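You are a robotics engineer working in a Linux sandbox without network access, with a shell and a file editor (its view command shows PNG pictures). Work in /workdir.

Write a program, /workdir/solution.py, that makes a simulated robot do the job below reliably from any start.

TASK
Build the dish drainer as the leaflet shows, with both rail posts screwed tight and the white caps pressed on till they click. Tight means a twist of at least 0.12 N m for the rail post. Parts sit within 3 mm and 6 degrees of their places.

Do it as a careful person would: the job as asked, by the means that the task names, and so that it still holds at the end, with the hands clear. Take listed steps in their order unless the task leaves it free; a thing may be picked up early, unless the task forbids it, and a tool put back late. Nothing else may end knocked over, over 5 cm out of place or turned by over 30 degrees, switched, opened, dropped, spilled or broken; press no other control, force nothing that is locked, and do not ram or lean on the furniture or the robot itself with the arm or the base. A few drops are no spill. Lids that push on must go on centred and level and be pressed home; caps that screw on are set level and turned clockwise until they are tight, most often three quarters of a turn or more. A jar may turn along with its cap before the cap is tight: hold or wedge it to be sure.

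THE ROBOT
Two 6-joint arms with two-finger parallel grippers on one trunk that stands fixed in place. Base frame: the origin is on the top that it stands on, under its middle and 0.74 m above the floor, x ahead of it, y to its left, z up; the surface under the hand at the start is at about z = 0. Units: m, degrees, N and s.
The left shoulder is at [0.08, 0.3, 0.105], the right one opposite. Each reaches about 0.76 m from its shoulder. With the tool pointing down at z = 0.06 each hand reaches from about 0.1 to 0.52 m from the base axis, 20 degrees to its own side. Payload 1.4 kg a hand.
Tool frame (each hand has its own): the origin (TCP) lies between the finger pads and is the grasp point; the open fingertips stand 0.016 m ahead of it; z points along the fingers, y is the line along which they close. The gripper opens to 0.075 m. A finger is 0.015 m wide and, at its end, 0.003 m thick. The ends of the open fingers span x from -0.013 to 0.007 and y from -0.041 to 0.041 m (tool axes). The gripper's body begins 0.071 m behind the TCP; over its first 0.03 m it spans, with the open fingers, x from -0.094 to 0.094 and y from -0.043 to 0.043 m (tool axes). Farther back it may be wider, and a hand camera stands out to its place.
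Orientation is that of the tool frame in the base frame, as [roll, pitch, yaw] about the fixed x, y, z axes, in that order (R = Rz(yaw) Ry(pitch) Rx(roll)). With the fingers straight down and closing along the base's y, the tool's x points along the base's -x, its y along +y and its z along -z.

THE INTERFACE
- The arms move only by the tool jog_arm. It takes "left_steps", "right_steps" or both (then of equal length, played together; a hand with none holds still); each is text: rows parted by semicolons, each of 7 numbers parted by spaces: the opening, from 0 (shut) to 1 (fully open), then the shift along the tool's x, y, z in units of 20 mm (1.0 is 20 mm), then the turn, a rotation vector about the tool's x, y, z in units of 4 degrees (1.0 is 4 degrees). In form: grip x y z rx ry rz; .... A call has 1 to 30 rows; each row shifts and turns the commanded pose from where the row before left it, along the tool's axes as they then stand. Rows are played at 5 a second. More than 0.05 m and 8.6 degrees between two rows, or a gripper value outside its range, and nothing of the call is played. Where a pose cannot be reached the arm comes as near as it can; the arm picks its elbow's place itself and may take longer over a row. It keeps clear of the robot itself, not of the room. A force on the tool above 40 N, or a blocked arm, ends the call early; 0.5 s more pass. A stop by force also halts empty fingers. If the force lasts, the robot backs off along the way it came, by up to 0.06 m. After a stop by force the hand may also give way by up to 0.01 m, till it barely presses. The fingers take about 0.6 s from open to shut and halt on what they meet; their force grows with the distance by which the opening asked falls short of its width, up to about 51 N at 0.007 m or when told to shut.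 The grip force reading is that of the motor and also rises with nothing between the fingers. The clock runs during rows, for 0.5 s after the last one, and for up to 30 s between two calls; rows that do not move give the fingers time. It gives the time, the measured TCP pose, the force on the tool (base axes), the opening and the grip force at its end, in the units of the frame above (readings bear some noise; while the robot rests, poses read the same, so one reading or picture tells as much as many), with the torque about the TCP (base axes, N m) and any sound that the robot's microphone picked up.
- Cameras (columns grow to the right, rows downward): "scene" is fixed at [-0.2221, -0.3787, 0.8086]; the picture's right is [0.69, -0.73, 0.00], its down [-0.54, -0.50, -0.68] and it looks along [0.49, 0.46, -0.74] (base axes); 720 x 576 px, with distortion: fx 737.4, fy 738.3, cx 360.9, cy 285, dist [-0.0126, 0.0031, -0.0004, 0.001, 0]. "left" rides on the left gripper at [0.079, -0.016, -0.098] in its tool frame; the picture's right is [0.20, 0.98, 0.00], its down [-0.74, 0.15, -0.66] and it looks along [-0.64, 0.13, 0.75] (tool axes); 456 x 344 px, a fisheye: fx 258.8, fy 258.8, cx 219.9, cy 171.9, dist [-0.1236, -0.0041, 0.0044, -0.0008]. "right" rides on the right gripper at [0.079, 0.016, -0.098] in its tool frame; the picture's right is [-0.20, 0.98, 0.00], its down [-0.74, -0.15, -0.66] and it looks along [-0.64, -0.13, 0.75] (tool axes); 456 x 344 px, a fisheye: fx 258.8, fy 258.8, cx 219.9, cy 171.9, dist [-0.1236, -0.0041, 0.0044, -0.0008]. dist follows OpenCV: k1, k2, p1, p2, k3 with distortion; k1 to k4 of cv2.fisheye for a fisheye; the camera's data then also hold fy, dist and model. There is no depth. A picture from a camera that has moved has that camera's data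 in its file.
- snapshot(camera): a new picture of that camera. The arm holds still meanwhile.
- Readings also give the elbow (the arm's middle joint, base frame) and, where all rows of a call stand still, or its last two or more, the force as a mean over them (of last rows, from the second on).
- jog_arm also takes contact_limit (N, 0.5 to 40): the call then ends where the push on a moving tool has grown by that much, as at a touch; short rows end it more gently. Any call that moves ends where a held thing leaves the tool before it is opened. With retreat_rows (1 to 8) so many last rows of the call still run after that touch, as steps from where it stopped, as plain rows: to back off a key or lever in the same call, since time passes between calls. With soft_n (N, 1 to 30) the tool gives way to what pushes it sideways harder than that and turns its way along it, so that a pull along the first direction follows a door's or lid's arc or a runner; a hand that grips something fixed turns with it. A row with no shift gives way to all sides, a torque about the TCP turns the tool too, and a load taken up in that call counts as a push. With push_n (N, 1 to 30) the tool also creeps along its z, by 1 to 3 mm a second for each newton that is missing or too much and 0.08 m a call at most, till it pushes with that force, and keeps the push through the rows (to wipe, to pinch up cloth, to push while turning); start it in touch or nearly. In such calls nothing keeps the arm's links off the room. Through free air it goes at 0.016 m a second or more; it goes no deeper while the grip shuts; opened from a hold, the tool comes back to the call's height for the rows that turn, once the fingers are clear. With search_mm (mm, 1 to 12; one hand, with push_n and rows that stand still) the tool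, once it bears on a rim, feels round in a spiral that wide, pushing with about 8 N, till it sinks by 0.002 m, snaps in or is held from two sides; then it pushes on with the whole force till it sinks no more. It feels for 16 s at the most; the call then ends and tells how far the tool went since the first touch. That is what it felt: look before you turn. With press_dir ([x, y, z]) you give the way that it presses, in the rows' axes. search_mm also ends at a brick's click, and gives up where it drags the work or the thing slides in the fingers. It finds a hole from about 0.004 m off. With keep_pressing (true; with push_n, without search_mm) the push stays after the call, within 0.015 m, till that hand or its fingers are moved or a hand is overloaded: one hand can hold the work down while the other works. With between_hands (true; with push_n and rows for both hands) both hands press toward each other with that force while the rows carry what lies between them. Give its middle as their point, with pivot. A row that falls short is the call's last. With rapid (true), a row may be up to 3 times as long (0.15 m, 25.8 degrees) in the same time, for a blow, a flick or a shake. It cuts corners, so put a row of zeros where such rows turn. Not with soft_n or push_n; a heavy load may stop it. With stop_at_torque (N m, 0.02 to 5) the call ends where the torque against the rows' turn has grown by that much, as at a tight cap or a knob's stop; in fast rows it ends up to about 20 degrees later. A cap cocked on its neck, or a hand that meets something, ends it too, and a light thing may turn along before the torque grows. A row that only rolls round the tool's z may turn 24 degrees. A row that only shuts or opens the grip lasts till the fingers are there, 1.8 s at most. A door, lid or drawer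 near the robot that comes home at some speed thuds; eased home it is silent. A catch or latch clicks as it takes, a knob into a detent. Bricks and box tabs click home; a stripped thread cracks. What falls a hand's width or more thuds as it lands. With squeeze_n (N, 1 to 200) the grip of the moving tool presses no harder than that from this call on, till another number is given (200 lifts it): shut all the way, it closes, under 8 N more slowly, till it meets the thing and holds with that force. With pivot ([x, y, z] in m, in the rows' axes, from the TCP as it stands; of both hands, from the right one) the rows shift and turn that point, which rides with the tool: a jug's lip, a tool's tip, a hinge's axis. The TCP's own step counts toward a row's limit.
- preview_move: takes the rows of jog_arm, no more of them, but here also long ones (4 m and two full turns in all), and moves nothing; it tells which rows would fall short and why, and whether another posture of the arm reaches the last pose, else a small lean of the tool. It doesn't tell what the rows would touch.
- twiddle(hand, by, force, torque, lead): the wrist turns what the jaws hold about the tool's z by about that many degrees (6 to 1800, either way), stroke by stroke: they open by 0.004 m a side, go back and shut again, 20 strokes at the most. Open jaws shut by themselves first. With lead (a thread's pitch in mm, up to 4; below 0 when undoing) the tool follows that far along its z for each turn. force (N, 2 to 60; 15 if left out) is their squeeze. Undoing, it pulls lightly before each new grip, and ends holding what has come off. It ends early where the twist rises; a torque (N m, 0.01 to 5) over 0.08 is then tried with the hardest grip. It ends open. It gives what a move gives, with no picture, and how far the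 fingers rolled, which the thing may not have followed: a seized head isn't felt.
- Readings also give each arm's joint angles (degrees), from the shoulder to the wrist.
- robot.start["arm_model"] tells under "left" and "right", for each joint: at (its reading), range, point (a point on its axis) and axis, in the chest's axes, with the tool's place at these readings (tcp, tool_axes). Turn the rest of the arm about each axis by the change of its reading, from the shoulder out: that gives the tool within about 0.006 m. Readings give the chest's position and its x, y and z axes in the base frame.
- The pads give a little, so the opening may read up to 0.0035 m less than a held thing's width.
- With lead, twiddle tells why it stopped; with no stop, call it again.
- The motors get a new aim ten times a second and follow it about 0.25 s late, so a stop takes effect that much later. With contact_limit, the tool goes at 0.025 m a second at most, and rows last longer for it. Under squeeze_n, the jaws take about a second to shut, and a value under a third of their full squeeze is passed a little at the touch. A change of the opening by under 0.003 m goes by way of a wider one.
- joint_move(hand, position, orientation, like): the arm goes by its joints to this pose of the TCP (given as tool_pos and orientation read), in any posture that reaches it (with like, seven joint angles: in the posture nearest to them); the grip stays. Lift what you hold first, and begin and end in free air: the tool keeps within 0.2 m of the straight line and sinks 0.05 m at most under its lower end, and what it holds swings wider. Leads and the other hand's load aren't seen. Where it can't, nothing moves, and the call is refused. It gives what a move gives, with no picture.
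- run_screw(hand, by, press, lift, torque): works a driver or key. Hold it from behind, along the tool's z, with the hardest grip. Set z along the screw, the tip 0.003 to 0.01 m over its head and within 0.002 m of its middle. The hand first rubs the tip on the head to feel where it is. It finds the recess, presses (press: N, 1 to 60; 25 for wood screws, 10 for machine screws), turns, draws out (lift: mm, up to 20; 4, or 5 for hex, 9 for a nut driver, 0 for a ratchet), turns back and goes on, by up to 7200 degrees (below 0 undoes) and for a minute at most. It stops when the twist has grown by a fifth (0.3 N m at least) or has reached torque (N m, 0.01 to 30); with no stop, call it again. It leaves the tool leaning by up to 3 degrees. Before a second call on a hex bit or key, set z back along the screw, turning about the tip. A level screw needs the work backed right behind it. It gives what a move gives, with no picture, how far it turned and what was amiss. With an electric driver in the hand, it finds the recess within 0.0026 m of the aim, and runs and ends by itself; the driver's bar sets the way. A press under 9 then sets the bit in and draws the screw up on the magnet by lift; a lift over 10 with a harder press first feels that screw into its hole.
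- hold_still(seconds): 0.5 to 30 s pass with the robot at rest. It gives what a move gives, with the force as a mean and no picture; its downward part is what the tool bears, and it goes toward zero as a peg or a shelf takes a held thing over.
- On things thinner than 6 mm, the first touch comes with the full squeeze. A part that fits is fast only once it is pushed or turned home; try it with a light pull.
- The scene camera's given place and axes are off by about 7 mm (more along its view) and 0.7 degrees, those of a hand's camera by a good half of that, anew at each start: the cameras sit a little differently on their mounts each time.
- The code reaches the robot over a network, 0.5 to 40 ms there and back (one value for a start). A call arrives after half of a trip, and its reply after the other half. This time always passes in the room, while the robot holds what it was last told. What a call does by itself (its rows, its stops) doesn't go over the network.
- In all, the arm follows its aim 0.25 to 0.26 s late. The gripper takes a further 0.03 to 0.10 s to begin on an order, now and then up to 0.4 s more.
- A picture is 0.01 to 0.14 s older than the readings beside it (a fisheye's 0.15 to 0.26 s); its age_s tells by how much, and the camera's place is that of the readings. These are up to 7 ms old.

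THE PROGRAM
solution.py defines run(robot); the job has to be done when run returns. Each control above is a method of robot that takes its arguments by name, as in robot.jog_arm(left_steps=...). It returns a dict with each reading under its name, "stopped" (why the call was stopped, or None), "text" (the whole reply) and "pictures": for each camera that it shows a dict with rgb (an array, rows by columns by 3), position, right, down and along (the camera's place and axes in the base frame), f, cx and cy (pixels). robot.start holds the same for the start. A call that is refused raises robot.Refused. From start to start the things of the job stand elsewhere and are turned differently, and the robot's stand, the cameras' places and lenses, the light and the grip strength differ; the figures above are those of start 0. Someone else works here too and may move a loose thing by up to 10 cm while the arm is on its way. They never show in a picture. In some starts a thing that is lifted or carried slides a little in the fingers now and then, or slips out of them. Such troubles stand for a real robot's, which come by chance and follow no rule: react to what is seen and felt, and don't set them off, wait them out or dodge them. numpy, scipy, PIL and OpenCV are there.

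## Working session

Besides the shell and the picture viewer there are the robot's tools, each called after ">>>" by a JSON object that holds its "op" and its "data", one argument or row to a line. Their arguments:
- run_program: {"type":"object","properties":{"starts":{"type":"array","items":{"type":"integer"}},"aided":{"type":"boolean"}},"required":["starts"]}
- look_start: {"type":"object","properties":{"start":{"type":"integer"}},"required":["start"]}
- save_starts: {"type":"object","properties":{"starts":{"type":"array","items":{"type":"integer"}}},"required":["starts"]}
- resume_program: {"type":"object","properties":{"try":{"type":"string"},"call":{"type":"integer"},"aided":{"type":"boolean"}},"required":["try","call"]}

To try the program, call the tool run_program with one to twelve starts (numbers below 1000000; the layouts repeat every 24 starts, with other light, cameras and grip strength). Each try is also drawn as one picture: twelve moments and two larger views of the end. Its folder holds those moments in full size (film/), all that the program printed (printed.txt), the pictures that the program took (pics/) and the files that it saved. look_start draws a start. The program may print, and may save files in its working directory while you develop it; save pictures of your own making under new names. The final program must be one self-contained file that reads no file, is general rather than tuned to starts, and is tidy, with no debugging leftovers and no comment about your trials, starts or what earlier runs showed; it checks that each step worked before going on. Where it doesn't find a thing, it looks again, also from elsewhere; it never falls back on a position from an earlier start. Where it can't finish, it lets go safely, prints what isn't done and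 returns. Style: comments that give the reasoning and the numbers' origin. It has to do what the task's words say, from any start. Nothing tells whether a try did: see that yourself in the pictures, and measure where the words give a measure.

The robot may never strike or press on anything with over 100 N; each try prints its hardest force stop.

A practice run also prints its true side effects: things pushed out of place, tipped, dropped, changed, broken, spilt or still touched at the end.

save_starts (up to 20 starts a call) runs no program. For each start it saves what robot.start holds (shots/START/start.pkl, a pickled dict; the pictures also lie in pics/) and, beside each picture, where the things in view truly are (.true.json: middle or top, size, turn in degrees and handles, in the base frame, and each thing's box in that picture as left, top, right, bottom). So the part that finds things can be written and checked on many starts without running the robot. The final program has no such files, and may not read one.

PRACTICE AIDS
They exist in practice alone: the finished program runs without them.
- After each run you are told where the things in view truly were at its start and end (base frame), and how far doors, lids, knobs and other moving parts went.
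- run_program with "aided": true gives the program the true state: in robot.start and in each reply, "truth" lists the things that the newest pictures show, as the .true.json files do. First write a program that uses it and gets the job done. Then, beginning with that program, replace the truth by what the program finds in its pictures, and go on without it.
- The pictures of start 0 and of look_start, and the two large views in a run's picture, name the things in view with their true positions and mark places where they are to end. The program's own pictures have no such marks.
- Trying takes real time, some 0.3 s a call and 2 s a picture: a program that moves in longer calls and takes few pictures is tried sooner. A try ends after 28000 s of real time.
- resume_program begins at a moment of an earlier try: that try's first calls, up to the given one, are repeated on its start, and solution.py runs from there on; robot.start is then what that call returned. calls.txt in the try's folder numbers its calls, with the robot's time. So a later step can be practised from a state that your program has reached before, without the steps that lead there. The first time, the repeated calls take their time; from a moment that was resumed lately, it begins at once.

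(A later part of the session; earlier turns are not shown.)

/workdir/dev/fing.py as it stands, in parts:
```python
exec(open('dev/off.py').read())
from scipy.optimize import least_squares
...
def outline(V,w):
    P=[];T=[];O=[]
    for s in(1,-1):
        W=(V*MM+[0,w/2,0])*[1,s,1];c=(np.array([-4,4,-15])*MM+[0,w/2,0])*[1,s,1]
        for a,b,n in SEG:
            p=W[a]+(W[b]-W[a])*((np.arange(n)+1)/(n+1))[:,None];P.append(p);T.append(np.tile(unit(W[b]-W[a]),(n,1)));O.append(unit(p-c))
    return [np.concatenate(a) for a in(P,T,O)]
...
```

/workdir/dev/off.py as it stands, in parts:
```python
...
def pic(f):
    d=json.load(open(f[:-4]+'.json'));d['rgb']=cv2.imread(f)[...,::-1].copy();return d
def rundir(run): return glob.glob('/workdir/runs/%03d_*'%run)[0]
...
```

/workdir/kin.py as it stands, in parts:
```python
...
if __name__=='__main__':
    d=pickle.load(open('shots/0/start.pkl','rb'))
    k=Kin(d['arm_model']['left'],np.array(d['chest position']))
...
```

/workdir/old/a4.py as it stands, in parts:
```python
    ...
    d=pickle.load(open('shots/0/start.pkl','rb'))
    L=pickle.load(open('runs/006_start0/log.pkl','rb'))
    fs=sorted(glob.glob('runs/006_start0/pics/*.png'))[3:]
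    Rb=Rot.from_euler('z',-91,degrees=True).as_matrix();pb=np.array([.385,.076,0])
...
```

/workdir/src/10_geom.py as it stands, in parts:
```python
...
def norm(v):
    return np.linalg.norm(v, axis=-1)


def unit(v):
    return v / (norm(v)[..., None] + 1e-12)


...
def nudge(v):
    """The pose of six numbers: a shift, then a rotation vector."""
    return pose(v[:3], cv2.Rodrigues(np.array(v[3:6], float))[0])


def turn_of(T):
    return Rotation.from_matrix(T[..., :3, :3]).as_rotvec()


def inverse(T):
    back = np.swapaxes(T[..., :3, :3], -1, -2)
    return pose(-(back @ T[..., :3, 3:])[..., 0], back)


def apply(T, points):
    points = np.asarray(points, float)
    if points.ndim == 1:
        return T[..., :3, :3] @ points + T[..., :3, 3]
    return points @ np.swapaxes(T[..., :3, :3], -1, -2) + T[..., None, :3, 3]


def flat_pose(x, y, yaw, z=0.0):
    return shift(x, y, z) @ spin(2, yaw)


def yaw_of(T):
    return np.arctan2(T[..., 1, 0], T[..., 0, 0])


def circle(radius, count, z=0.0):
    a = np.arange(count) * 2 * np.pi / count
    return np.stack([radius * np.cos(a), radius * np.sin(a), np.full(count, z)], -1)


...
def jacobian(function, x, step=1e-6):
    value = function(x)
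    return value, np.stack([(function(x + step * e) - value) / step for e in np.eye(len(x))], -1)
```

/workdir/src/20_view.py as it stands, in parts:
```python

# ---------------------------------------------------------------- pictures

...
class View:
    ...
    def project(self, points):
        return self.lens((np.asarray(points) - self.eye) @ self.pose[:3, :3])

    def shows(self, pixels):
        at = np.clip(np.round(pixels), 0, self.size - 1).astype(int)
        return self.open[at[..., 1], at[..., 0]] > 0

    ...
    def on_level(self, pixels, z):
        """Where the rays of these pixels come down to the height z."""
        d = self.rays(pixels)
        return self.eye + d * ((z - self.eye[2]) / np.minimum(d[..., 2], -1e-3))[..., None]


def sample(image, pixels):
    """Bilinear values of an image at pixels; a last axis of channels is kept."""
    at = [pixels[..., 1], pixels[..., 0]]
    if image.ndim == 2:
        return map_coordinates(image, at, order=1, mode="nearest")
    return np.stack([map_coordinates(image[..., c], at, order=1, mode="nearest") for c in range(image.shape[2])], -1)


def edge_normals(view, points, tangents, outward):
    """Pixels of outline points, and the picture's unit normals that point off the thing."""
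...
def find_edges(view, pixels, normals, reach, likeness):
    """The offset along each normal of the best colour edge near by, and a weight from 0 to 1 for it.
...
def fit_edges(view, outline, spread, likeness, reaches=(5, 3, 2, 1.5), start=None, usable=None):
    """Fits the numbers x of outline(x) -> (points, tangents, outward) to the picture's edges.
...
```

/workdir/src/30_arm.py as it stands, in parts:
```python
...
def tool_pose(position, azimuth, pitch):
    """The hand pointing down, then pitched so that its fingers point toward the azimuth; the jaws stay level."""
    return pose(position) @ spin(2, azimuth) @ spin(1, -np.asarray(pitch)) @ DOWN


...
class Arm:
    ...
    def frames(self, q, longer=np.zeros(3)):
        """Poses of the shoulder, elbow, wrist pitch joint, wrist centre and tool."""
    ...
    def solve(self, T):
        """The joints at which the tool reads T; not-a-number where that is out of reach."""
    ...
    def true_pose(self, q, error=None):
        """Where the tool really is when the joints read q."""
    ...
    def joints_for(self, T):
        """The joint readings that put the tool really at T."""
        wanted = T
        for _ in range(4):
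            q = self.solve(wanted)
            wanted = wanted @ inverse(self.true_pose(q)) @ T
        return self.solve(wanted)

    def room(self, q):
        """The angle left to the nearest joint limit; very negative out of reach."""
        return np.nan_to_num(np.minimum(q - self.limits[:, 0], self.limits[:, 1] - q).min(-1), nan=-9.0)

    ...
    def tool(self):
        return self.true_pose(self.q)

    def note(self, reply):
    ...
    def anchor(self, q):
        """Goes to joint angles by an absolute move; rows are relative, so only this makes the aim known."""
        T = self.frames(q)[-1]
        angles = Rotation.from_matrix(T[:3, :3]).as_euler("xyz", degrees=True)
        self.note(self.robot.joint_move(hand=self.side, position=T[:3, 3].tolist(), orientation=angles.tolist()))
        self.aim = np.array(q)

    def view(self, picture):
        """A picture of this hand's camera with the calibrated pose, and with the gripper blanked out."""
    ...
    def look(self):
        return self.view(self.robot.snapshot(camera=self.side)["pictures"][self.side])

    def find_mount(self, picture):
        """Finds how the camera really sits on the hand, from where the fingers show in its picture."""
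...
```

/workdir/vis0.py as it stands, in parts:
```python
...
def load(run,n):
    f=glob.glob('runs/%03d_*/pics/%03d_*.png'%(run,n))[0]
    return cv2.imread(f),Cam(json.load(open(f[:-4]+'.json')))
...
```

View /workdir/v/m.png

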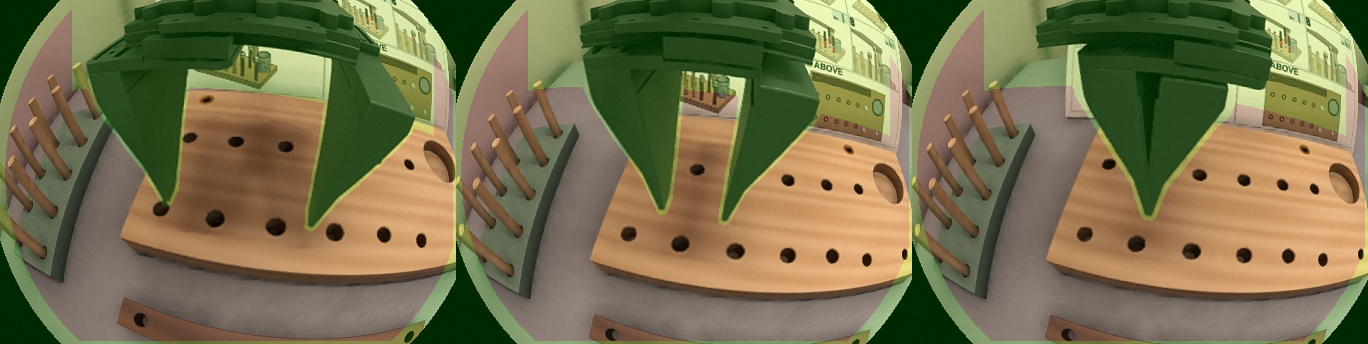

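```bash
cd /workdir; cat > src/40_base.py <<'EOF'


# ---------------------------------------------------------------- the base board
# Its frame: origin under its middle, x along it toward the cup's end, y toward the posts' side.

BOARD = np.array([320, 170, 28]) * MM
BACK_ROW, FRONT_ROW, GLASS_HOLES, POST_HOLES = range(0, 5), range(5, 10), range(10, 13), range(13, 15)
HOLES = np.array([(-135 + 40 * i, 15, 28) for i in range(5)] + [(-135 + 40 * i, -55, 28) for i in range(5)]
                 + [(65, 15, 28), (65, -60, 28), (130, -60, 28), (-135, 69, 28), (65, 69, 28)]) * MM
HOLE_RADII = np.array([6.4] * 13 + [4.3] * 2) * MM
RECESS, RECESS_RADIUS = np.array([123, 30, 28]) * MM, 29.2 * MM


def join(*outlines):
    return tuple(np.concatenate(parts) for parts in zip(*outlines))


def placed(T, outline):
    return apply(T, outline[0]), outline[1] @ T[:3, :3].T, outline[2] @ T[:3, :3].T


def hole_outline(centre, radius, count=10):
    spokes = circle(1, count)
    return centre + radius * spokes, np.cross(EZ, spokes), -spokes


def line_outline(a, b, outward, spacing):
    count = max(int(norm(b - a) / spacing), 2)
    return np.linspace(a, b, count + 2)[1:-1], np.tile(unit(b - a), (count, 1)), np.tile(outward, (count, 1))


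def top_outline(size, spacing):
    corners = np.array([(1, 1, 2), (-1, 1, 2), (-1, -1, 2), (1, -1, 2), (1, 1, 2)]) * size / 2
    return join(*[line_outline(a, b, np.cross(unit(b - a), EZ), spacing) for a, b in zip(corners, corners[1:])])


def dark_spots(view):
    """Middles of the small dark blobs that have plain light wood all round them."""
    red = view.smooth[..., 0]
    around = cv2.morphologyEx(red, cv2.MORPH_CLOSE, cv2.getStructuringElement(cv2.MORPH_ELLIPSE, (27, 27)))
    count, labels, stats, _ = cv2.connectedComponentsWithStats((red < 0.65 * around).astype(np.uint8))
    spots = []
    for label in range(1, count):
        x, y, w, h, area = stats[label]
        if not 5 <= area <= 500 or area < 0.5 * w * h or min(x, y) < 4:
            continue
        window = np.s_[y - 4:y + h + 4, x - 4:x + w + 4]
        distance = cv2.distanceTransform((labels[window] != label).astype(np.uint8), cv2.DIST_L2, 3)
        ring = view.smooth[window][(distance > 2) & (distance <= 4)]
        colour = np.median(ring, 0)
        weight = np.clip((0.85 - red[window] / colour[0]) / 0.4, 0, 1) * (distance <= 2)
        if colour[0] > 1.4 * colour[2] and ring[:, 0].std() < 0.14 * colour[0] and weight.sum() > 2:
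            rows, columns = np.indices(weight.shape)
            spots.append(np.array([(weight * columns).sum(), (weight * rows).sum()]) / weight.sum() + [x - 4, y - 4])
    return np.reshape(spots, (-1, 2))


def match_holes(view):
    """The board's pose from its pattern of holes alone, wherever it lies, with the number of holes that agree."""
    spots = dark_spots(view)
    if len(spots) < 6:
        return None, 0
    seen, model = view.on_level(spots, BOARD[2]) @ [1, 1j, 0], HOLES @ [1, 1j, 0]
    # Every pair of spots laid on every pair of holes of about that distance gives a guess.
    (i, j), (a, b) = np.triu_indices(len(seen), 1), np.nonzero(1 - np.eye(len(model)))
    span = (seen[j] - seen[i])[:, None]
    turn = span / (model[b] - model[a])
    k, m = np.nonzero((np.abs(np.abs(turn) - 1) < 0.15) & (np.abs(span) > 0.06) & (np.abs(span) < 0.15))
    turn, origin = turn[k, m], seen[i[k]] - turn[k, m] * model[a[m]]
    gaps = np.abs((turn[:, None] * model + origin[:, None])[..., None] - seen)
    wood = view.smooth[..., 0] > 1.45 * view.smooth[..., 2]
    inner = top_outline(BOARD - [0.02, 0.02, 0], 0.02)[0]
    prior = np.diag(np.array([0.1, 0.1, 0.012, 3 * DEG, 3 * DEG, 1]) ** -2.0)
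    best, tried = (0, None, 0), set()
    for guess in np.argsort(-np.exp(-(gaps.min(2) / 0.008) ** 2).sum(1))[:300]:
        nearest, close = gaps[guess].argmin(1), gaps[guess].min(1) < 0.008
        key = tuple(np.where(close, nearest, -1))
        if key in tried or len(tried) >= 12:
            continue
        tried.add(key)
        T, x = flat_pose(origin[guess].real, origin[guess].imag, np.angle(turn[guess])), np.zeros(6)
        for gate in (6, 4, 2, 1.2, 1.2):
            miss, J = jacobian(lambda y: (view.project(apply(T @ nudge(y), HOLES)) - spots[nearest])[close].ravel(), x)
            x = x - np.linalg.solve(J.T @ J / EDGE_NOISE ** 2 + prior, J.T @ miss / EDGE_NOISE ** 2 + prior @ x)
            off = norm(view.project(apply(T @ nudge(x), HOLES))[:, None] - spots)
            nearest, close = off.argmin(1), off.min(1) < gate
        # The rows repeat every 40 mm; a guess that is one hole off has its margin off the wood.
        margin = view.project(apply(T @ nudge(x), inner))
        bare = (view.shows(margin) & (sample(wood.astype(float), margin) < 0.5)).sum()
        score = np.exp(-off.min(1) ** 2).sum() - 0.1 * x @ prior @ x - 0.1 * bare
        if score > best[0]:
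            best = (score, T @ nudge(x), close.sum())
    return best[1:]


class Calibration:
    """A Kalman filter for both arms' errors and the board's place, fed with the board's pose in hand pictures."""

    def __init__(self, arms, board):
        self.arms = arms
        self.state = np.r_[np.zeros(2 * len(ERROR_SPREAD)), board[:2, 3], yaw_of(board)]
        self.doubt = np.diag(np.r_[ERROR_SPREAD, ERROR_SPREAD, 0.1, 0.1, 0.5] ** 2)

    @property
    def board(self):
        return flat_pose(*self.state[-3:])

    def loosen(self, by):
        """Allows for the board having been pushed about this far since it was last seen."""
        self.doubt[-3:, -3:] += np.diag([by, by, by / 0.15]) ** 2

    def update(self, view, board, information):
        """Takes in one sighting; gives the board's pose in that view under the new calibration."""
        arm, n = view.arm, len(ERROR_SPREAD)
        index = np.r_[np.arange(n) + n * self.arms.index(arm), 2 * n + np.arange(3)]
        in_tool = arm.mount @ inverse(view.pose) @ board

        def miss(x):
            gap = inverse(arm.true_pose(view.q, x[:n]) @ nudge(x[-6:]) @ in_tool) @ flat_pose(*x[n:n + 3])
            return np.r_[gap[:3, 3], turn_of(gap)]

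        # What the error model cannot explain is about half a millimetre and a tenth of a degree at the tool.
        unexplained = np.diag([0.5 * MM] * 3 + [0.12 * DEG] * 3) ** 2
        sighting = np.linalg.inv(information + np.diag([0.03] * 3 + [0.2] * 3 ) ** 0 * 0 + np.diag(np.array([0.03] * 3 + [0.2] * 3) ** -2.0))
        state = self.state
        for attempt in range(3):
            value, J = jacobian(miss, np.r_[state[index], np.zeros(6)])
            H = np.zeros((6, len(state)))
            H[:, index] = J[:, :-6]
            value = value + H @ (self.state - state)
            noise = sighting + J[:, -6:] @ unexplained @ J[:, -6:].T
            self.surprise = value @ np.linalg.solve(H @ self.doubt @ H.T + noise, value)
            if attempt == 1 and self.surprise > 30:
                self.loosen(0.05)
            gain = self.doubt @ H.T @ np.linalg.inv(H @ self.doubt @ H.T + noise)
            state = self.state - gain @ value
        self.state, self.doubt = state, self.doubt - gain @ H @ self.doubt
        for k, each in enumerate(self.arms):
            each.error = state[k * n:(k + 1) * n]
        view.pose = arm.true_pose(view.q) @ arm.mount
        return arm.true_pose(view.q) @ in_tool


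def fit_board(view, guess, empty=range(15), usable=None, reaches=(4, 2.5, 1.5)):
    shape = join(top_outline(BOARD, 0.012), *[hole_outline(HOLES[k], HOLE_RADII[k]) for k in empty])
    likeness = np.log(np.maximum(view.smooth[..., 0] - view.smooth[..., 2], 0) + 15)
    x, information, hits = fit_edges(view, lambda x: placed(guess @ nudge(x), shape),
                                     [0.01, 0.01, 0.005, 1.5 * DEG, 1.5 * DEG, 3 * DEG], likeness, reaches, usable=usable)
    return guess @ nudge(x), information, hits
EOF
sed -i 's/information + np.diag(\[0.03\] \* 3 + \[0.2\] \* 3 ) \*\* 0 \* 0 + /information + /' src/40_base.py
cat > /tmp/t.py <<'EOF'
exec(open('dev/off.py').read())
class R: pass
r=R();r.start=pickle.load(open(f'shots/0/start.pkl','rb'));arms=[Arm(r,h) for h in('left','right')];a=arms[0];a.find_mount(r.start['pictures']['left'])
L=pickle.load(open('runs/006_start0/log.pkl','rb'));fs=sorted(glob.glob('runs/006_start0/pics/*.png'))[3:];cal=None;OFF=[];k=0
shape = join(top_outline(BOARD, 0.012), *[hole_outline(HOLES[k], HOLE_RADII[k]) for k in range(15)],hole_outline(RECESS,RECESS_RADIUS,12))
for l in L:
    if l[0]!='snapshot': a.note(l[2]);continue
    v=a.view(pic(fs.pop(0)));t=time.time();T,n=match_holes(v);t=time.time()-t
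    if cal is None: cal=Calibration(arms,T)
    T2,info,hits=fit_board(v,T if n>=8 else cal.board);pre=inverse(cal.board)@T2
    px,nr=edge_normals(v,*placed(T2,shape));o,m=find_edges(v,px,nr,2,None);sc=norm(v.project(apply(T2,shape[0]+MM*shape[2]))-px);OFF.append(np.where((m>.4)&v.shows(px),o/sc,np.nan))
    T3=cal.update(v,T2,info);post=inverse(cal.board)@T3;k+=1
    if k<14 or k%5==0: print(n,'%.2fs'%t,len(hits),hits.mean().round(2),'blob-edge',(T-T2)[:3,3]*1000 if n else None,'pre',pre[:3,3]*1000,turn_of(pre)/DEG,'post',post[:3,3]*1000,round(cal.surprise,1))
print(cal.state[-3:]*[1000,1000,1/DEG],a.error/ERROR_SPREAD)
o=np.nanmedian(OFF,0);print([np.nanmedian(e).round(2) for e in np.split(o[:80],[26,40,66])]);print(o[80:230].reshape(15,10).mean(1));print(o[80:230].reshape(15,10)[:13].mean(0),o[210:230]);print(o[230:])
EOF
python3 /tmp/t.py 2>&1 | grep -v Warn
```

```text
11 0.06s 165 0.98 blob-edge [-0.4  -0.01 -0.02] pre [-0.01  0.4   6.37] [ 2.43 -1.03  0.11] post [ 0.01  0.01 -0.  ] 0.7
11 0.04s 163 0.98 blob-edge [-0.4  -0.16 -0.15] pre [ 1.02 -0.06  0.41] [ 0.06 -0.07 -0.02] post [ 0.51 -0.03  0.2 ] 1.7
15 0.05s 211 0.96 blob-edge [-0.16 -0.   -0.09] pre [ 4.58 -4.    0.86] [-0.41 -0.46 -0.19] post [ 0.25 -0.11  0.22] 4.9
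8 0.04s 143 0.98 blob-edge [-0.14  0.08 -0.04] pre [-1.64 -0.59  0.54] [-0.49  0.23 -0.06] post [-0.24 -0.34  0.19] 6.0
8 0.04s 138 1.0 blob-edge [-0.31  0.12 -0.09] pre [ 0.17 -0.07  0.48] [-0.16 -0.1   0.03] post [ 0.07 -0.07  0.32] 1.2
11 0.05s 178 0.98 blob-edge [-0.39 -0.07 -0.21] pre [3.65 1.15 1.79] [ 0.19 -0.45 -0.1 ] post [0.73 0.41 0.46] 9.4
9 0.04s 159 1.0 blob-edge [-0.25 -0.2   0.  ] pre [-0.61 -0.5  -0.77] [-0.06  0.14 -0.06] post [-0.11  0.   -0.4 ] 1.6
10 0.04s 161 0.96 blob-edge [-0.45 -0.22  0.12] pre [-1.28  0.59  0.13] [-0.01 -0.01  0.08] post [-0.68  0.28  0.04] 3.8
10 0.04s 176 0.97 blob-edge [-0.54  0.02  0.22] pre [-1.19  0.75 -0.07] [-0.14 -0.04  0.09] post [-0.66  0.42  0.02] 5.0
15 0.05s 218 0.97 blob-edge [-0.28 -0.1   0.21] pre [ 0.09  0.22 -0.47] [-0.07  0.14 -0.14] post [ 0.01  0.1  -0.29] 2.7
15 0.05s 215 0.95 blob-edge [-0.29 -0.15  0.12] pre [ 0.55  0.01 -0.07] [-0.12 -0.1  -0.09] post [ 0.42 -0.04 -0.06] 1.2
10 0.04s 173 0.97 blob-edge [-0.17 -0.15 -0.45] pre [-0.26  0.04 -0.56] [0.1  0.15 0.15] post [-0.21  0.14 -0.35] 2.0
14 0.05s 200 1.0 blob-edge [-0.22  0.02 -0.03] pre [0.32 0.18 0.25] [ 0.1  -0.01 -0.15] post [0.2  0.09 0.1 ] 1.7
14 0.05s 200 1.0 blob-edge [-0.25 -0.06 -0.23] pre [-2.46  0.45 -1.23] [-0.01  0.27  0.21] post [-1.47  0.56 -0.74] 12.3
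15 0.05s 210 0.97 blob-edge [-0.15 -0.05 -0.  ] pre [ 0.92 -0.07  0.83] [-0.03  0.01 -0.11] post [ 0.72 -0.07  0.59] 5.0
15 0.05s 216 0.99 blob-edge [-0.24 -0.05  0.09] pre [-0.66  0.5  -1.11] [ 0.14 -0.02  0.09] post [-0.45  0.46 -0.9 ] 5.1
10 0.04s 162 1.0 blob-edge [-0.35 -0.16  0.15] pre [-1.22  1.07 -0.22] [0.23 0.08 0.26] post [-0.95  0.86 -0.17] 9.5
11 0.04s 174 1.0 blob-edge [-0.18  0.16  0.01] pre [ 0.72 -0.16 -0.75] [-0.11 -0.06 -0.  ] post [ 0.65 -0.13 -0.66] 2.6
14 0.04s 210 0.99 blob-edge [-0.13 -0.1  -0.16] pre [-0.45  0.25  0.12] [-0.17 -0.07  0.1 ] post [-0.41  0.24  0.12] 3.0
8 0.04s 139 0.95 blob-edge [-0.16 -0.13  0.08] pre [-2.19 -0.44 -0.52] [-0.48  0.35  0.2 ] post [-1.87 -0.26 -0.39] 17.8
8 0.04s 125 0.96 blob-edge [-0.2  -0.03  0.25] pre [ 0.55 -0.64 -0.24] [-0.26  0.08 -0.05] post [ 0.52 -0.61 -0.22] 3.2
[371.29  77.45 -90.85] [ 0.13 -0.41  0.64  0.92 -0.17 -0.71  0.59 -0.11  0.75  0.84 -0.13 -0.37  0.27  0.01 -0.   -0.5   0.22 -1.23 -1.23 -0.18 -0.44 -0.7  -0.52]
[np.float64(0.14), np.float64(-0.05), np.float64(-0.02), np.float64(-0.03)]
[ 0.25  0.28  0.3   0.28  0.27  0.24  0.19  0.16  0.16  0.16  0.34  0.21  0.3  -0.6  -1.51]
[0.23 0.29 0.33 0.34 0.28 0.23 0.18 0.16 0.17 0.19] [-0.35  0.22 -0.99 -0.18 -0.32 -0.88 -0.67 -1.31 -1.17 -0.33 -1.75 -1.54 -0.85 -1.22 -1.42 -1.49 -1.72 -1.57 -1.62 -1.9 ]
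[ 1.27  1.47  1.25  0.89  0.4  -0.14 -0.44 -0.33  0.06  0.46  0.75  1.17]
```

```bash
cd /workdir; sed -i 's/RECESS, RECESS_RADIUS = np.array(\[123, 30, 28\]) \* MM, 29.2 \* MM/RECESS, RECESS_RADIUS = np.array([122, 30, 28]) * MM, 29 * MM/; s/HOLE_RADII = .*/HOLE_RADIUS = 6.2 * MM/; s/HOLE_RADII\[k\]/HOLE_RADIUS/; s/empty=range(15)/empty=range(13)/' src/40_base.py
cat > dev/logwrap.py <<'EOF'


import pickle, time, sys, os
np.set_printoptions(precision=2, suppress=True, linewidth=200)
class Logged:
    def __init__(s, robot):
        s.r = robot; s.start = robot.start; s.Refused = robot.Refused
        s.log = [('start', {}, {k: v for k, v in robot.start.items() if k != 'pictures'})]
    def __getattr__(s, name):
        def call(**kw):
            try: r = getattr(s.r, name)(**kw)
            except s.Refused as e:
                s.log.append((name, kw, str(e))); raise
            s.log.append((name, kw, {k: v for k, v in r.items() if k != 'pictures'}))
            return r
        return call
    def save(s): pickle.dump(s.log, open('log.pkl', 'wb'))
def run(robot):
    r = Logged(robot); out = sys.stdout; sys.stdout = open('out.txt', 'w', buffering=1)
    try: main(r)
    finally: r.save(); sys.stdout.close(); sys.stdout = out
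EOF
cat > build.sh <<'EOF'
#!/bin/sh
cd /workdir; if [ -n "$1" ]; then cat src/*.py dev/logwrap.py "$@" > solution.py; else cat src/*.py > solution.py; fi; python3 -m py_compile solution.py
EOF
chmod +x build.sh
cat >> dev/off.py <<'EOF'
class End(BaseException): pass
class Replay:
    class Refused(Exception): pass
    def __init__(s,run,upto=10**9):
        d=rundir(run);s.all=pickle.load(open(d+'/log.pkl','rb'));s.log=s.all[:1];s.upto=upto
        fs=sorted(glob.glob(d+'/pics/*.png'),key=lambda f:int(os.path.basename(f).split('_')[0]))
        s.start=dict(s.all[0][2],pictures={f.split('_')[-1][:-4]:pic(f) for f in fs if os.path.basename(f).startswith('000_')})
        s.fs=[f for f in fs if not os.path.basename(f).startswith('000_')]
    def __getattr__(s,name):
        if name.startswith('__'): raise AttributeError(name)
        def call(**kw):
            if len(s.log)>=min(len(s.all),s.upto+1): raise End()
            e=s.all[len(s.log)];s.log.append(e);assert e[0]==name,(len(s.log),e[0],name)
            if isinstance(e[2],str): raise s.Refused(e[2])
            return dict(e[2],pictures={kw['camera']:pic(s.fs.pop(0))} if name=='snapshot' else {})
        return call
EOF
cat > dev/e1.py <<'EOF'
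VIEWS={}
def glide(a,q,opening=None,still=3,step=0.03):
    T0,T1=a.frames(a.aim)[-1],a.frames(q)[-1];d=inverse(T0)@T1
    n=int(max(norm(d[:3,3])/step,norm(turn_of(d))/(6*DEG)))+1
    assert a.room(q)>0,(q/DEG)
    return a.jog(a.rows(list(np.linspace(a.aim,q,n+1)[1:])+[q]*still,opening))
def go(a,p,az,pitch,**kw): return glide(a,a.joints_for(tool_pose(p,az*DEG,pitch*DEG)),**kw)
def rep(a,t=''): print(len(a.robot.log)-1,t,'tool',a.tool[:3,3]*1000,'aim',a.true_pose(a.aim)[:3,3]*1000,'dq',(a.q-a.aim)/DEG,'F',a.force,a.reply[a.side+'_wrist_torque'],'w',a.width,a.reply['stopped'])
def setup(robot):
    arms=[Arm(robot,h) for h in('left','right')];L,R=arms
    for a in arms:
        print(a.find_mount(robot.start['pictures'][a.side]))
        go(a,a.tool[:3,3]+[0,0,0.04],0,5,still=0)
        go(a,a.tool[:3,3]+[0,0,0.06],0,20,still=0)
    cal=None
    for a,P in((L,[((.36,.2,.2),-20,15),((.33,.1,.13),10,0),((.36,0.02,.18),20,22),((.3,.16,.12),-50,10),((.43,.2,.12),-20,20),((.43,.03,.12),-20,25)]),(R,[((.25,-.1,.23),50,20),((.28,.02,.15),40,10),((.35,0.06,.2),70,25),((.33,.08,.17),10,20),((.42,.02,.18),40,25)])):
        a.anchor(a.aim)
        for p,az,pi in P:
            go(a,p,az,pi,opening=0.03);v=a.look();T,n=match_holes(v)
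            if cal is None: cal=Calibration(arms,flat_pose(.385,.076,-91*DEG));cal.doubt[-3:,-3:]=np.diag([1e-4,1e-4,.3*DEG])**2
            T,info,hits=fit_board(v,T if n>=8 else cal.board);T=cal.update(v,T,info);print(n,hits.mean(),cal.surprise,(inverse(cal.board)@T)[:3,3]*1000)
            VIEWS.setdefault('board',[]).append(v)
        if a is L: go(L,(.33,.15,.18),-20,15,still=0);go(L,(.3,.3,.2),0,15,still=0)
    return L,R,cal
def main(robot):
    L,R,cal=setup(robot)
    def shot(a,name,p,az,pi,**kw): go(a,p,az,pi,**kw);VIEWS.setdefault(name,[]).append(a.look())
    go(R,(.35,0,.23),40,25,still=0)
    shot(R,'rh',(.34,-.12,.22),0,20,opening=.075);shot(R,'rh',(.36,-.22,.22),40,20);go(R,(.25,-.22,.21),40,20,still=0);shot(R,'rh',(.26,-.22,.13),40,15);shot(R,'rh',(.26,-.12,.13),-20,15)
    shot(R,'cup',(.08,-.13,.14),110,10);shot(R,'cup',(.1,-.1,.14),150,10)
    shot(R,'cap',(.2,-.1,.1),55,5);shot(R,'cap',(.2,-.1,.05),55,20);shot(R,'cap',(.2,-.1,.05),0,20)
    go(R,(.25,-.25,.18),20,10)
    shot(L,'lh',(.33,.36,.16),10,10,opening=.075);shot(L,'lh',(.3,.33,.15),50,10);shot(L,'lh',(.4,.37,.14),10,20)
    go(L,(.27,.27,.16),-20,10,still=0)
    shot(L,'rail',(.245,.14,.1),-90,5);shot(L,'rail',(.24,.11,.08),0,5)
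    print(robot.preview_move(left_steps='1 0 0 1 0 0 0; 1 0 0 -12 0 0 0')['text'])
    for az,pi in((-50,0),(-50,35),(-110,30)):
        go(L,(.2,.14,.05),az,pi,opening=0)
        for z in (.03,.02,.01,0,-.01,-.02,-.03): go(L,(.2,.14,z),az,pi,step=.004);rep(L,(az,pi))
        go(L,(.2,.14,.05),az,pi)
    go(L,(.34,.265,.14),-5,5);go(L,(.37,.265,.03),-5,5)
    for y in(.25,.24,.235,.23,.225,.22,.21): go(L,(.37,y,.03),-5,5,step=.004);rep(L,'push')
    go(L,(.37,.265,.03),-5,5);go(L,(.34,.265,.14),-5,5)
EOF
./build.sh dev/e1.py
```

```text
(no output)
```

>>> {"op": "run_program", "data": {
  "starts": [0],
  "aided": true
}}

```text
start 0: the program crashed; ended at 32 s after 26 calls; force stops 0; side effects: none; picture: runs/007_start0/film.png
truly, at the start (base frame, m): drainer base middle [0.385, 0.076, 0.014], turned -91.0 degrees; plate peg middle [0.253, 0.38, 0.054], turned -83.0 degrees; plate peg middle [0.298, 0.385, 0.054], turned -83.0 degrees; plate peg middle [0.343, 0.391, 0.054], turned -83.0 degrees; plate peg middle [0.387, 0.397, 0.054], turned -83.0 degrees; plate peg middle [0.432, 0.403, 0.054], turned -83.0 degrees; plate peg middle [0.26, 0.326, 0.054], turned -83.0 degrees; plate peg middle [0.305, 0.332, 0.054], turned -83.0 degrees; plate peg middle [0.349, 0.338, 0.054], turned -83.0 degrees; plate peg middle [0.394, 0.343, 0.054], turned -83.0 degrees; plate peg middle [0.439, 0.349, 0.054], turned -83.0 degrees; glass peg middle [0.34, -0.137, 0.074], turned -110.0 degrees; glass peg middle [0.387, -0.154, 0.074], turned -110.0 degrees; glass peg middle [0.434, -0.171, 0.074], turned -110.0 degrees; cloth rail middle [0.245, 0.108, 0.008], turned -92.0 degrees; cutlery cup middle [0.045, -0.093, 0.05], turned 99.0 degrees
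truly, at the end (base frame, m): drainer base middle [0.385, 0.076, 0.014], turned -91.0 degrees; plate peg middle [0.253, 0.38, 0.054], turned -83.0 degrees; plate peg middle [0.298, 0.385, 0.054], turned -83.0 degrees; plate peg middle [0.343, 0.391, 0.054], turned -83.0 degrees; plate peg middle [0.387, 0.397, 0.054], turned -83.0 degrees; plate peg middle [0.432, 0.403, 0.054], turned -83.0 degrees; plate peg middle [0.26, 0.326, 0.054], turned -83.0 degrees; plate peg middle [0.305, 0.332, 0.054], turned -83.0 degrees; plate peg middle [0.349, 0.338, 0.054], turned -83.0 degrees; plate peg middle [0.394, 0.343, 0.054], turned -83.0 degrees; plate peg middle [0.439, 0.349, 0.054], turned -83.0 degrees; glass peg middle [0.34, -0.137, 0.074], turned -110.0 degrees; glass peg middle [0.387, -0.154, 0.074], turned -110.0 degrees; glass peg middle [0.434, -0.171, 0.074], turned -110.0 degrees; cloth rail middle [0.245, 0.108, 0.008], turned -92.0 degrees; cutlery cup middle [0.045, -0.093, 0.05], turned 99.0 degrees
  r = _umath_linalg.det(a, signature=signature)
Traceback (most recent call last):
  File "solution.py", line 598, in run
    try: main(r)
         ~~~~^^^
  File "solution.py", line 625, in main
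    L,R,cal=setup(robot)
            ~~~~~^^^^^^^
  File "solution.py", line 618, in setup
    go(a,p,az,pi,opening=0.03);v=a.look();T,n=match_holes(v)
    ~~^^^^^^^^^^^^^^^^^^^^^^^^
  File "solution.py", line 606, in go
    def go(a,p,az,pitch,**kw): return glide(a,a.joints_for(tool_pose(p,az*DEG,pitch*DEG)),**kw)
                                      ~~~~~^^^^^^^^^^^^^^^^^^^^^^^^^^^^^^^^^^^^^^^^^^^^^^^^^^^^
  File "solution.py", line 603, in glide
    n=int(max(norm(d[:3,3])/step,norm(turn_of(d))/(6*DEG)))+1
                                      ~~~~~~~^^^
  File "solution.py", line 55, in turn_of
    return Rotation.from_matrix(T[..., :3, :3]).as_rotvec()
           ~~~~~~~~~~~~~~~~~~~~^^^^^^^^^^^^^^^^
  File "scipy/spatial/transform/_rotation.pyx", line 1159, in scipy.spatial.transform._rotation.Rotation.from_matrix
numpy.linalg.LinAlgError: SVD did not converge
```

```bash
cd /workdir; python3 - <<'EOF'
s=open('dev/e1.py').read()
s=s.replace("def go(a,p,az,pitch,**kw): return glide(a,a.joints_for(tool_pose(p,az*DEG,pitch*DEG)),**kw)","""def go(a,p,az,pitch,**kw):
    q=a.joints_for(tool_pose(p,az*DEG,(pitch+np.arange(40))*DEG));k=((a.room(q)>2*DEG)&(q[:,2]>25*DEG)).argmax()
    if k: print('pitch +',k,p)
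    return glide(a,q[k],**kw)""")
open('dev/e1.py','w').write(s)
EOF
./build.sh dev/e1.py
```

```text
(no output)
```

>>> {"op": "run_program", "data": {
  "starts": [0],
  "aided": true
}}

```text
start 0: the program ran to its end; ended at 154 s after 101 calls; force stops 0; side effects: none; picture: runs/008_start0/film.png
truly, at the start (base frame, m): drainer base middle [0.385, 0.076, 0.014], turned -91.0 degrees; plate peg middle [0.253, 0.38, 0.054], turned -83.0 degrees; plate peg middle [0.298, 0.385, 0.054], turned -83.0 degrees; plate peg middle [0.343, 0.391, 0.054], turned -83.0 degrees; plate peg middle [0.387, 0.397, 0.054], turned -83.0 degrees; plate peg middle [0.432, 0.403, 0.054], turned -83.0 degrees; plate peg middle [0.26, 0.326, 0.054], turned -83.0 degrees; plate peg middle [0.305, 0.332, 0.054], turned -83.0 degrees; plate peg middle [0.349, 0.338, 0.054], turned -83.0 degrees; plate peg middle [0.394, 0.343, 0.054], turned -83.0 degrees; plate peg middle [0.439, 0.349, 0.054], turned -83.0 degrees; glass peg middle [0.34, -0.137, 0.074], turned -110.0 degrees; glass peg middle [0.387, -0.154, 0.074], turned -110.0 degrees; glass peg middle [0.434, -0.171, 0.074], turned -110.0 degrees; cloth rail middle [0.245, 0.108, 0.008], turned -92.0 degrees; cutlery cup middle [0.045, -0.093, 0.05], turned 99.0 degrees
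truly, at the end (base frame, m): drainer base middle [0.385, 0.076, 0.014], turned -91.0 degrees; plate peg middle [0.253, 0.38, 0.054], turned -83.0 degrees; plate peg middle [0.298, 0.385, 0.054], turned -83.0 degrees; plate peg middle [0.343, 0.391, 0.054], turned -83.0 degrees; plate peg middle [0.387, 0.397, 0.054], turned -83.0 degrees; plate peg middle [0.432, 0.403, 0.054], turned -83.0 degrees; plate peg middle [0.26, 0.326, 0.054], turned -83.0 degrees; plate peg middle [0.305, 0.332, 0.054], turned -83.0 degrees; plate peg middle [0.349, 0.338, 0.054], turned -83.0 degrees; plate peg middle [0.394, 0.343, 0.054], turned -83.0 degrees; plate peg middle [0.439, 0.349, 0.054], turned -83.0 degrees; glass peg middle [0.34, -0.137, 0.074], turned -110.0 degrees; glass peg middle [0.387, -0.154, 0.074], turned -110.0 degrees; glass peg middle [0.434, -0.171, 0.074], turned -110.0 degrees; cloth rail middle [0.245, 0.108, 0.008], turned -92.0 degrees; cutlery cup middle [0.045, -0.093, 0.05], turned 99.0 degrees
```

```bash
cd /workdir; cat runs/008*/out.txt | cut -c1-220; ls runs/008*/pics/*.png | xargs -n1 basename | tr '\n' ' '; python3 mont.py 8 0.85 4 30-90
```

```text
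True
True
13 1.0 1.565083473019052 [ 0.02  0.03 -0.02]
12 1.0 5.4870035379741156 [ 0.35 -0.19  0.05]
13 1.0 6.339955056811002 [ 0.09  0.15 -0.07]
12 1.0 3.1656917491656453 [-0.27  0.35  0.28]
9 1.0 16.273707817788907 [-1.02  0.73 -0.29]
7 1.0 2.481064700712288 [-0.11 -0.24  0.17]
13 1.0 1.7470861021437567 [ 0.08 -0.05  0.06]
11 0.9940119760479041 1.5751537811036493 [-0.06 -0.03  0.07]
pitch + 1 (0.35, 0.06, 0.2)
11 1.0 2.6424401157066715 [-0.04 -0.08 -0.03]
pitch + 6 (0.33, 0.08, 0.17)
15 1.0 0.9871002684290916 [-0.09 -0.03  0.06]
10 1.0 2.963207520994099 [-0.35  0.01  0.1 ]
left hand would fall short: row 2 (row 2: joint 4 at its end (1 is at the shoulder); short by 0.1 m and 0.0 degrees; no clear posture reaches the last pose from here; it does with the tool turned by [-21.0, -22.0, -2.0] 
65 (-50, 0) tool [203.7  138.57  35.13] aim [200. 140.  30.] dq [ 0.1  -0.46 -0.95  0.63  0.75  0.69] F [ 0.5 -1.   0.5] [0.07, 0.0, 0.04] w 0.0 None
66 (-50, 0) tool [203.33 139.05  26.05] aim [200. 140.  20.] dq [ 0.06 -1.03 -0.68  0.62  0.75  0.43] F [ 0.1 -0.2  2.4] [0.08, -0.01, 0.03] w 0.0 None
67 (-50, 0) tool [202.4 139.7  16.2] aim [200. 140.  10.] dq [-0.01 -1.07 -0.64  0.92  0.74  0.5 ] F [0.9 0.4 4.9] [0.05, 0.08, 0.02] w 0.0 None
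68 (-50, 0) tool [202.21 139.63  15.4 ] aim [200. 140.   0.] dq [-0.03 -2.19 -1.89  3.28  0.75  0.52] F [ 0.3  0.6 14.9] [0.17, 0.14, 0.06] w 0.0 None
69 (-50, 0) tool [202.12 139.54  14.91] aim [200. 140. -10.] dq [-0.03 -3.43 -3.11  5.74  0.75  0.52] F [ 0.2  1.1 22.7] [0.21, 0.2, 0.05] w 0.0 None
70 (-50, 0) tool [200.65 141.93  11.6 ] aim [200. 140. -20.] dq [ 0.12 -4.3  -3.87  8.16  0.71  0.47] F [ 0.5 -0.8 31.6] [0.29, 0.2, 0.06] w 0.0 None
71 (-50, 0) tool [200.18 141.66  10.62] aim [200. 140. -30.] dq [ 0.01 -5.63 -4.92 10.63  0.71  0.48] F [ 0.1  0.4 40.6] [0.34, 0.26, 0.06] w 0.0 None
74 (-50, 35) tool [200.29 140.11  35.05] aim [200. 140.  30.] dq [-0.09 -0.87 -0.71  1.15  0.28  0.14] F [ 0.3 -0.3  2.3] [0.05, 0.02, 0.01] w 0.0 None
75 (-50, 35) tool [200.28 140.21  34.95] aim [200. 140.  20.] dq [-0.02 -1.86 -2.71  4.15  0.23  0.07] F [0.1 0.  1.8] [0.06, -0.01, 0.01] w 0.0 None
76 (-50, 35) tool [200.19 140.22  34.85] aim [200. 140.  10.] dq [ 0.   -3.1  -4.67  7.33  0.22  0.06] F [-0.1  1.1  1.7] [0.09, 0.01, 0.0] w 0.0 None
77 (-50, 35) tool [200.19 140.31  34.75] aim [200. 140.   0.] dq [ 0.08 -4.62 -6.56 10.74  0.18 -0.01] F [0.4 0.3 1.3] [0.08, 0.04, 0.05] w 0.0 None
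78 (-50, 35) tool [200.09 140.32  34.65] aim [200. 140. -10.] dq [ 0.1  -6.44 -8.4  14.4   0.17 -0.02] F [-0.3  0.   2. ] [0.07, 0.0, 0.01] w 0.0 None
79 (-50, 35) tool [200.09 140.42  34.55] aim [200. 140. -20.] dq [  0.18  -8.64 -10.17  18.35   0.12  -0.09] F [-0.4  0.5  2. ] [0.08, 0.0, 0.01] w 0.0 None
80 (-50, 35) tool [200.09 140.33  34.57] aim [200. 140. -30.] dq [  0.21 -11.08 -11.98  22.69   0.1   -0.11] F [-0.5  0.6  1.8] [0.05, 0.02, -0.03] w 0.0 None
83 (-110, 30) tool [200.6  142.14  95.62] aim [200. 140.  30.] dq [  0.17  -4.37 -12.64  16.36   0.77  -0.23] F [ 0.  -0.7  1.4] [0.07, 0.0, 0.04] w 0.0 None
84 (-110, 30) tool [200.68 142.08  87.13] aim [200. 140.  20.] dq [  0.25  -5.31 -12.51  17.11   0.67  -0.35] F [-0.5 -0.9  2.2] [0.09, 0.04, 0.04] w 0.0 None
85 (-110, 30) tool [201.67 140.82  74.95] aim [200. 140.  10.] dq [  0.11  -5.78 -11.86  16.86   0.71  -0.2 ] F [ 0.2 -1.1  1.5] [0.1, -0.04, 0.03] w 0.0 None
86 (-110, 30) tool [202.55 140.64  66.61] aim [200. 140.   0.] dq [  0.25  -6.58 -11.92  17.78   0.68  -0.35] F [-0.7 -0.6  1.3] [0.05, 0.02, 0.03] w 0.0 None
87 (-110, 30) tool [201.15 141.53  56.06] aim [200. 140. -10.] dq [  0.21  -7.93 -11.15  18.38   0.68  -0.25] F [ 0.5 -1.2  1.9] [0.1, 0.0, 0.08] w 0.0 None
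88 (-110, 30) tool [202.43 140.7   45.64] aim [200. 140. -20.] dq [  0.25  -8.58 -10.85  18.74   0.67  -0.29] F [-0.6 -0.1  2.1] [0.06, 0.01, 0.04] w 0.0 None
89 (-110, 30) tool [202.52 140.67  35.43] aim [200. 140. -30.] dq [  0.26  -9.66 -10.34  19.31   0.67  -0.31] F [-0.6 -0.5  1.4] [0.05, 0.01, 0.05] w 0.0 None
93 push tool [369.39 250.84  96.64] aim [370. 250.  30.] dq [  0.5   -4.11 -10.53  13.76  -0.68  -0.77] F [-0.3  1.2  0.5] [-0.05, 0.03, -0.04] w 0.0 None
94 push tool [367.54 240.95  94.83] aim [370. 240.  30.] dq [  0.41  -4.09 -10.08  13.68  -0.61  -0.79] F [-3.   1.5 -0.1] [-0.05, 0.07, -0.03] w 0.0 None
95 push tool [366.66 235.86  93.71] aim [370. 235.  30.] dq [ 0.33 -4.15 -9.72 13.48 -0.56 -0.72] F [-3.   2.1 -0.8] [-0.04, 0.03, -0.03] w 0.0 None
96 push tool [366.09 231.64  93.21] aim [370. 230.  30.] dq [ 0.38 -4.09 -9.64 13.55 -0.43 -0.67] F [-4.1  1.8 -1. ] [-0.06, 0.0, -0.04] w 0.0 None
97 push tool [364.92 225.78  92.76] aim [370. 225.  30.] dq [ 0.15 -4.27 -9.3  13.39 -0.36 -0.54] F [-4.7  1.  -1.3] [-0.02, 0.01, -0.05] w 0.0 None
98 push tool [365.04 221.44  92.52] aim [370. 220.  30.] dq [ 0.24 -4.26 -9.24 13.31 -0.31 -0.54] F [-5.1  1.8 -2.3] [-0.01, -0.04, -0.05] w 0.0 None
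99 push tool [364.6  212.57  92.13] aim [370. 210.  30.] dq [ 0.44 -4.41 -8.91 13.09 -0.42 -0.55] F [-4.   1.5 -2.8] [-0.01, -0.02, 0.0] w 0.0 None
000_left.png 000_right.png 000_scene.png 008_left.png 010_left.png 013_left.png 015_left.png 018_left.png 020_left.png 026_right.png 029_right.png 031_right.png 034_right.png 036_right.png 040_right.png 042_right.png 046_right.png 048_right.png 051_right.png 053_right.png 056_right.png 058_right.png 060_right.png 064_left.png 066_left.png 069_left.png 073_left.png 075_left.png 
```

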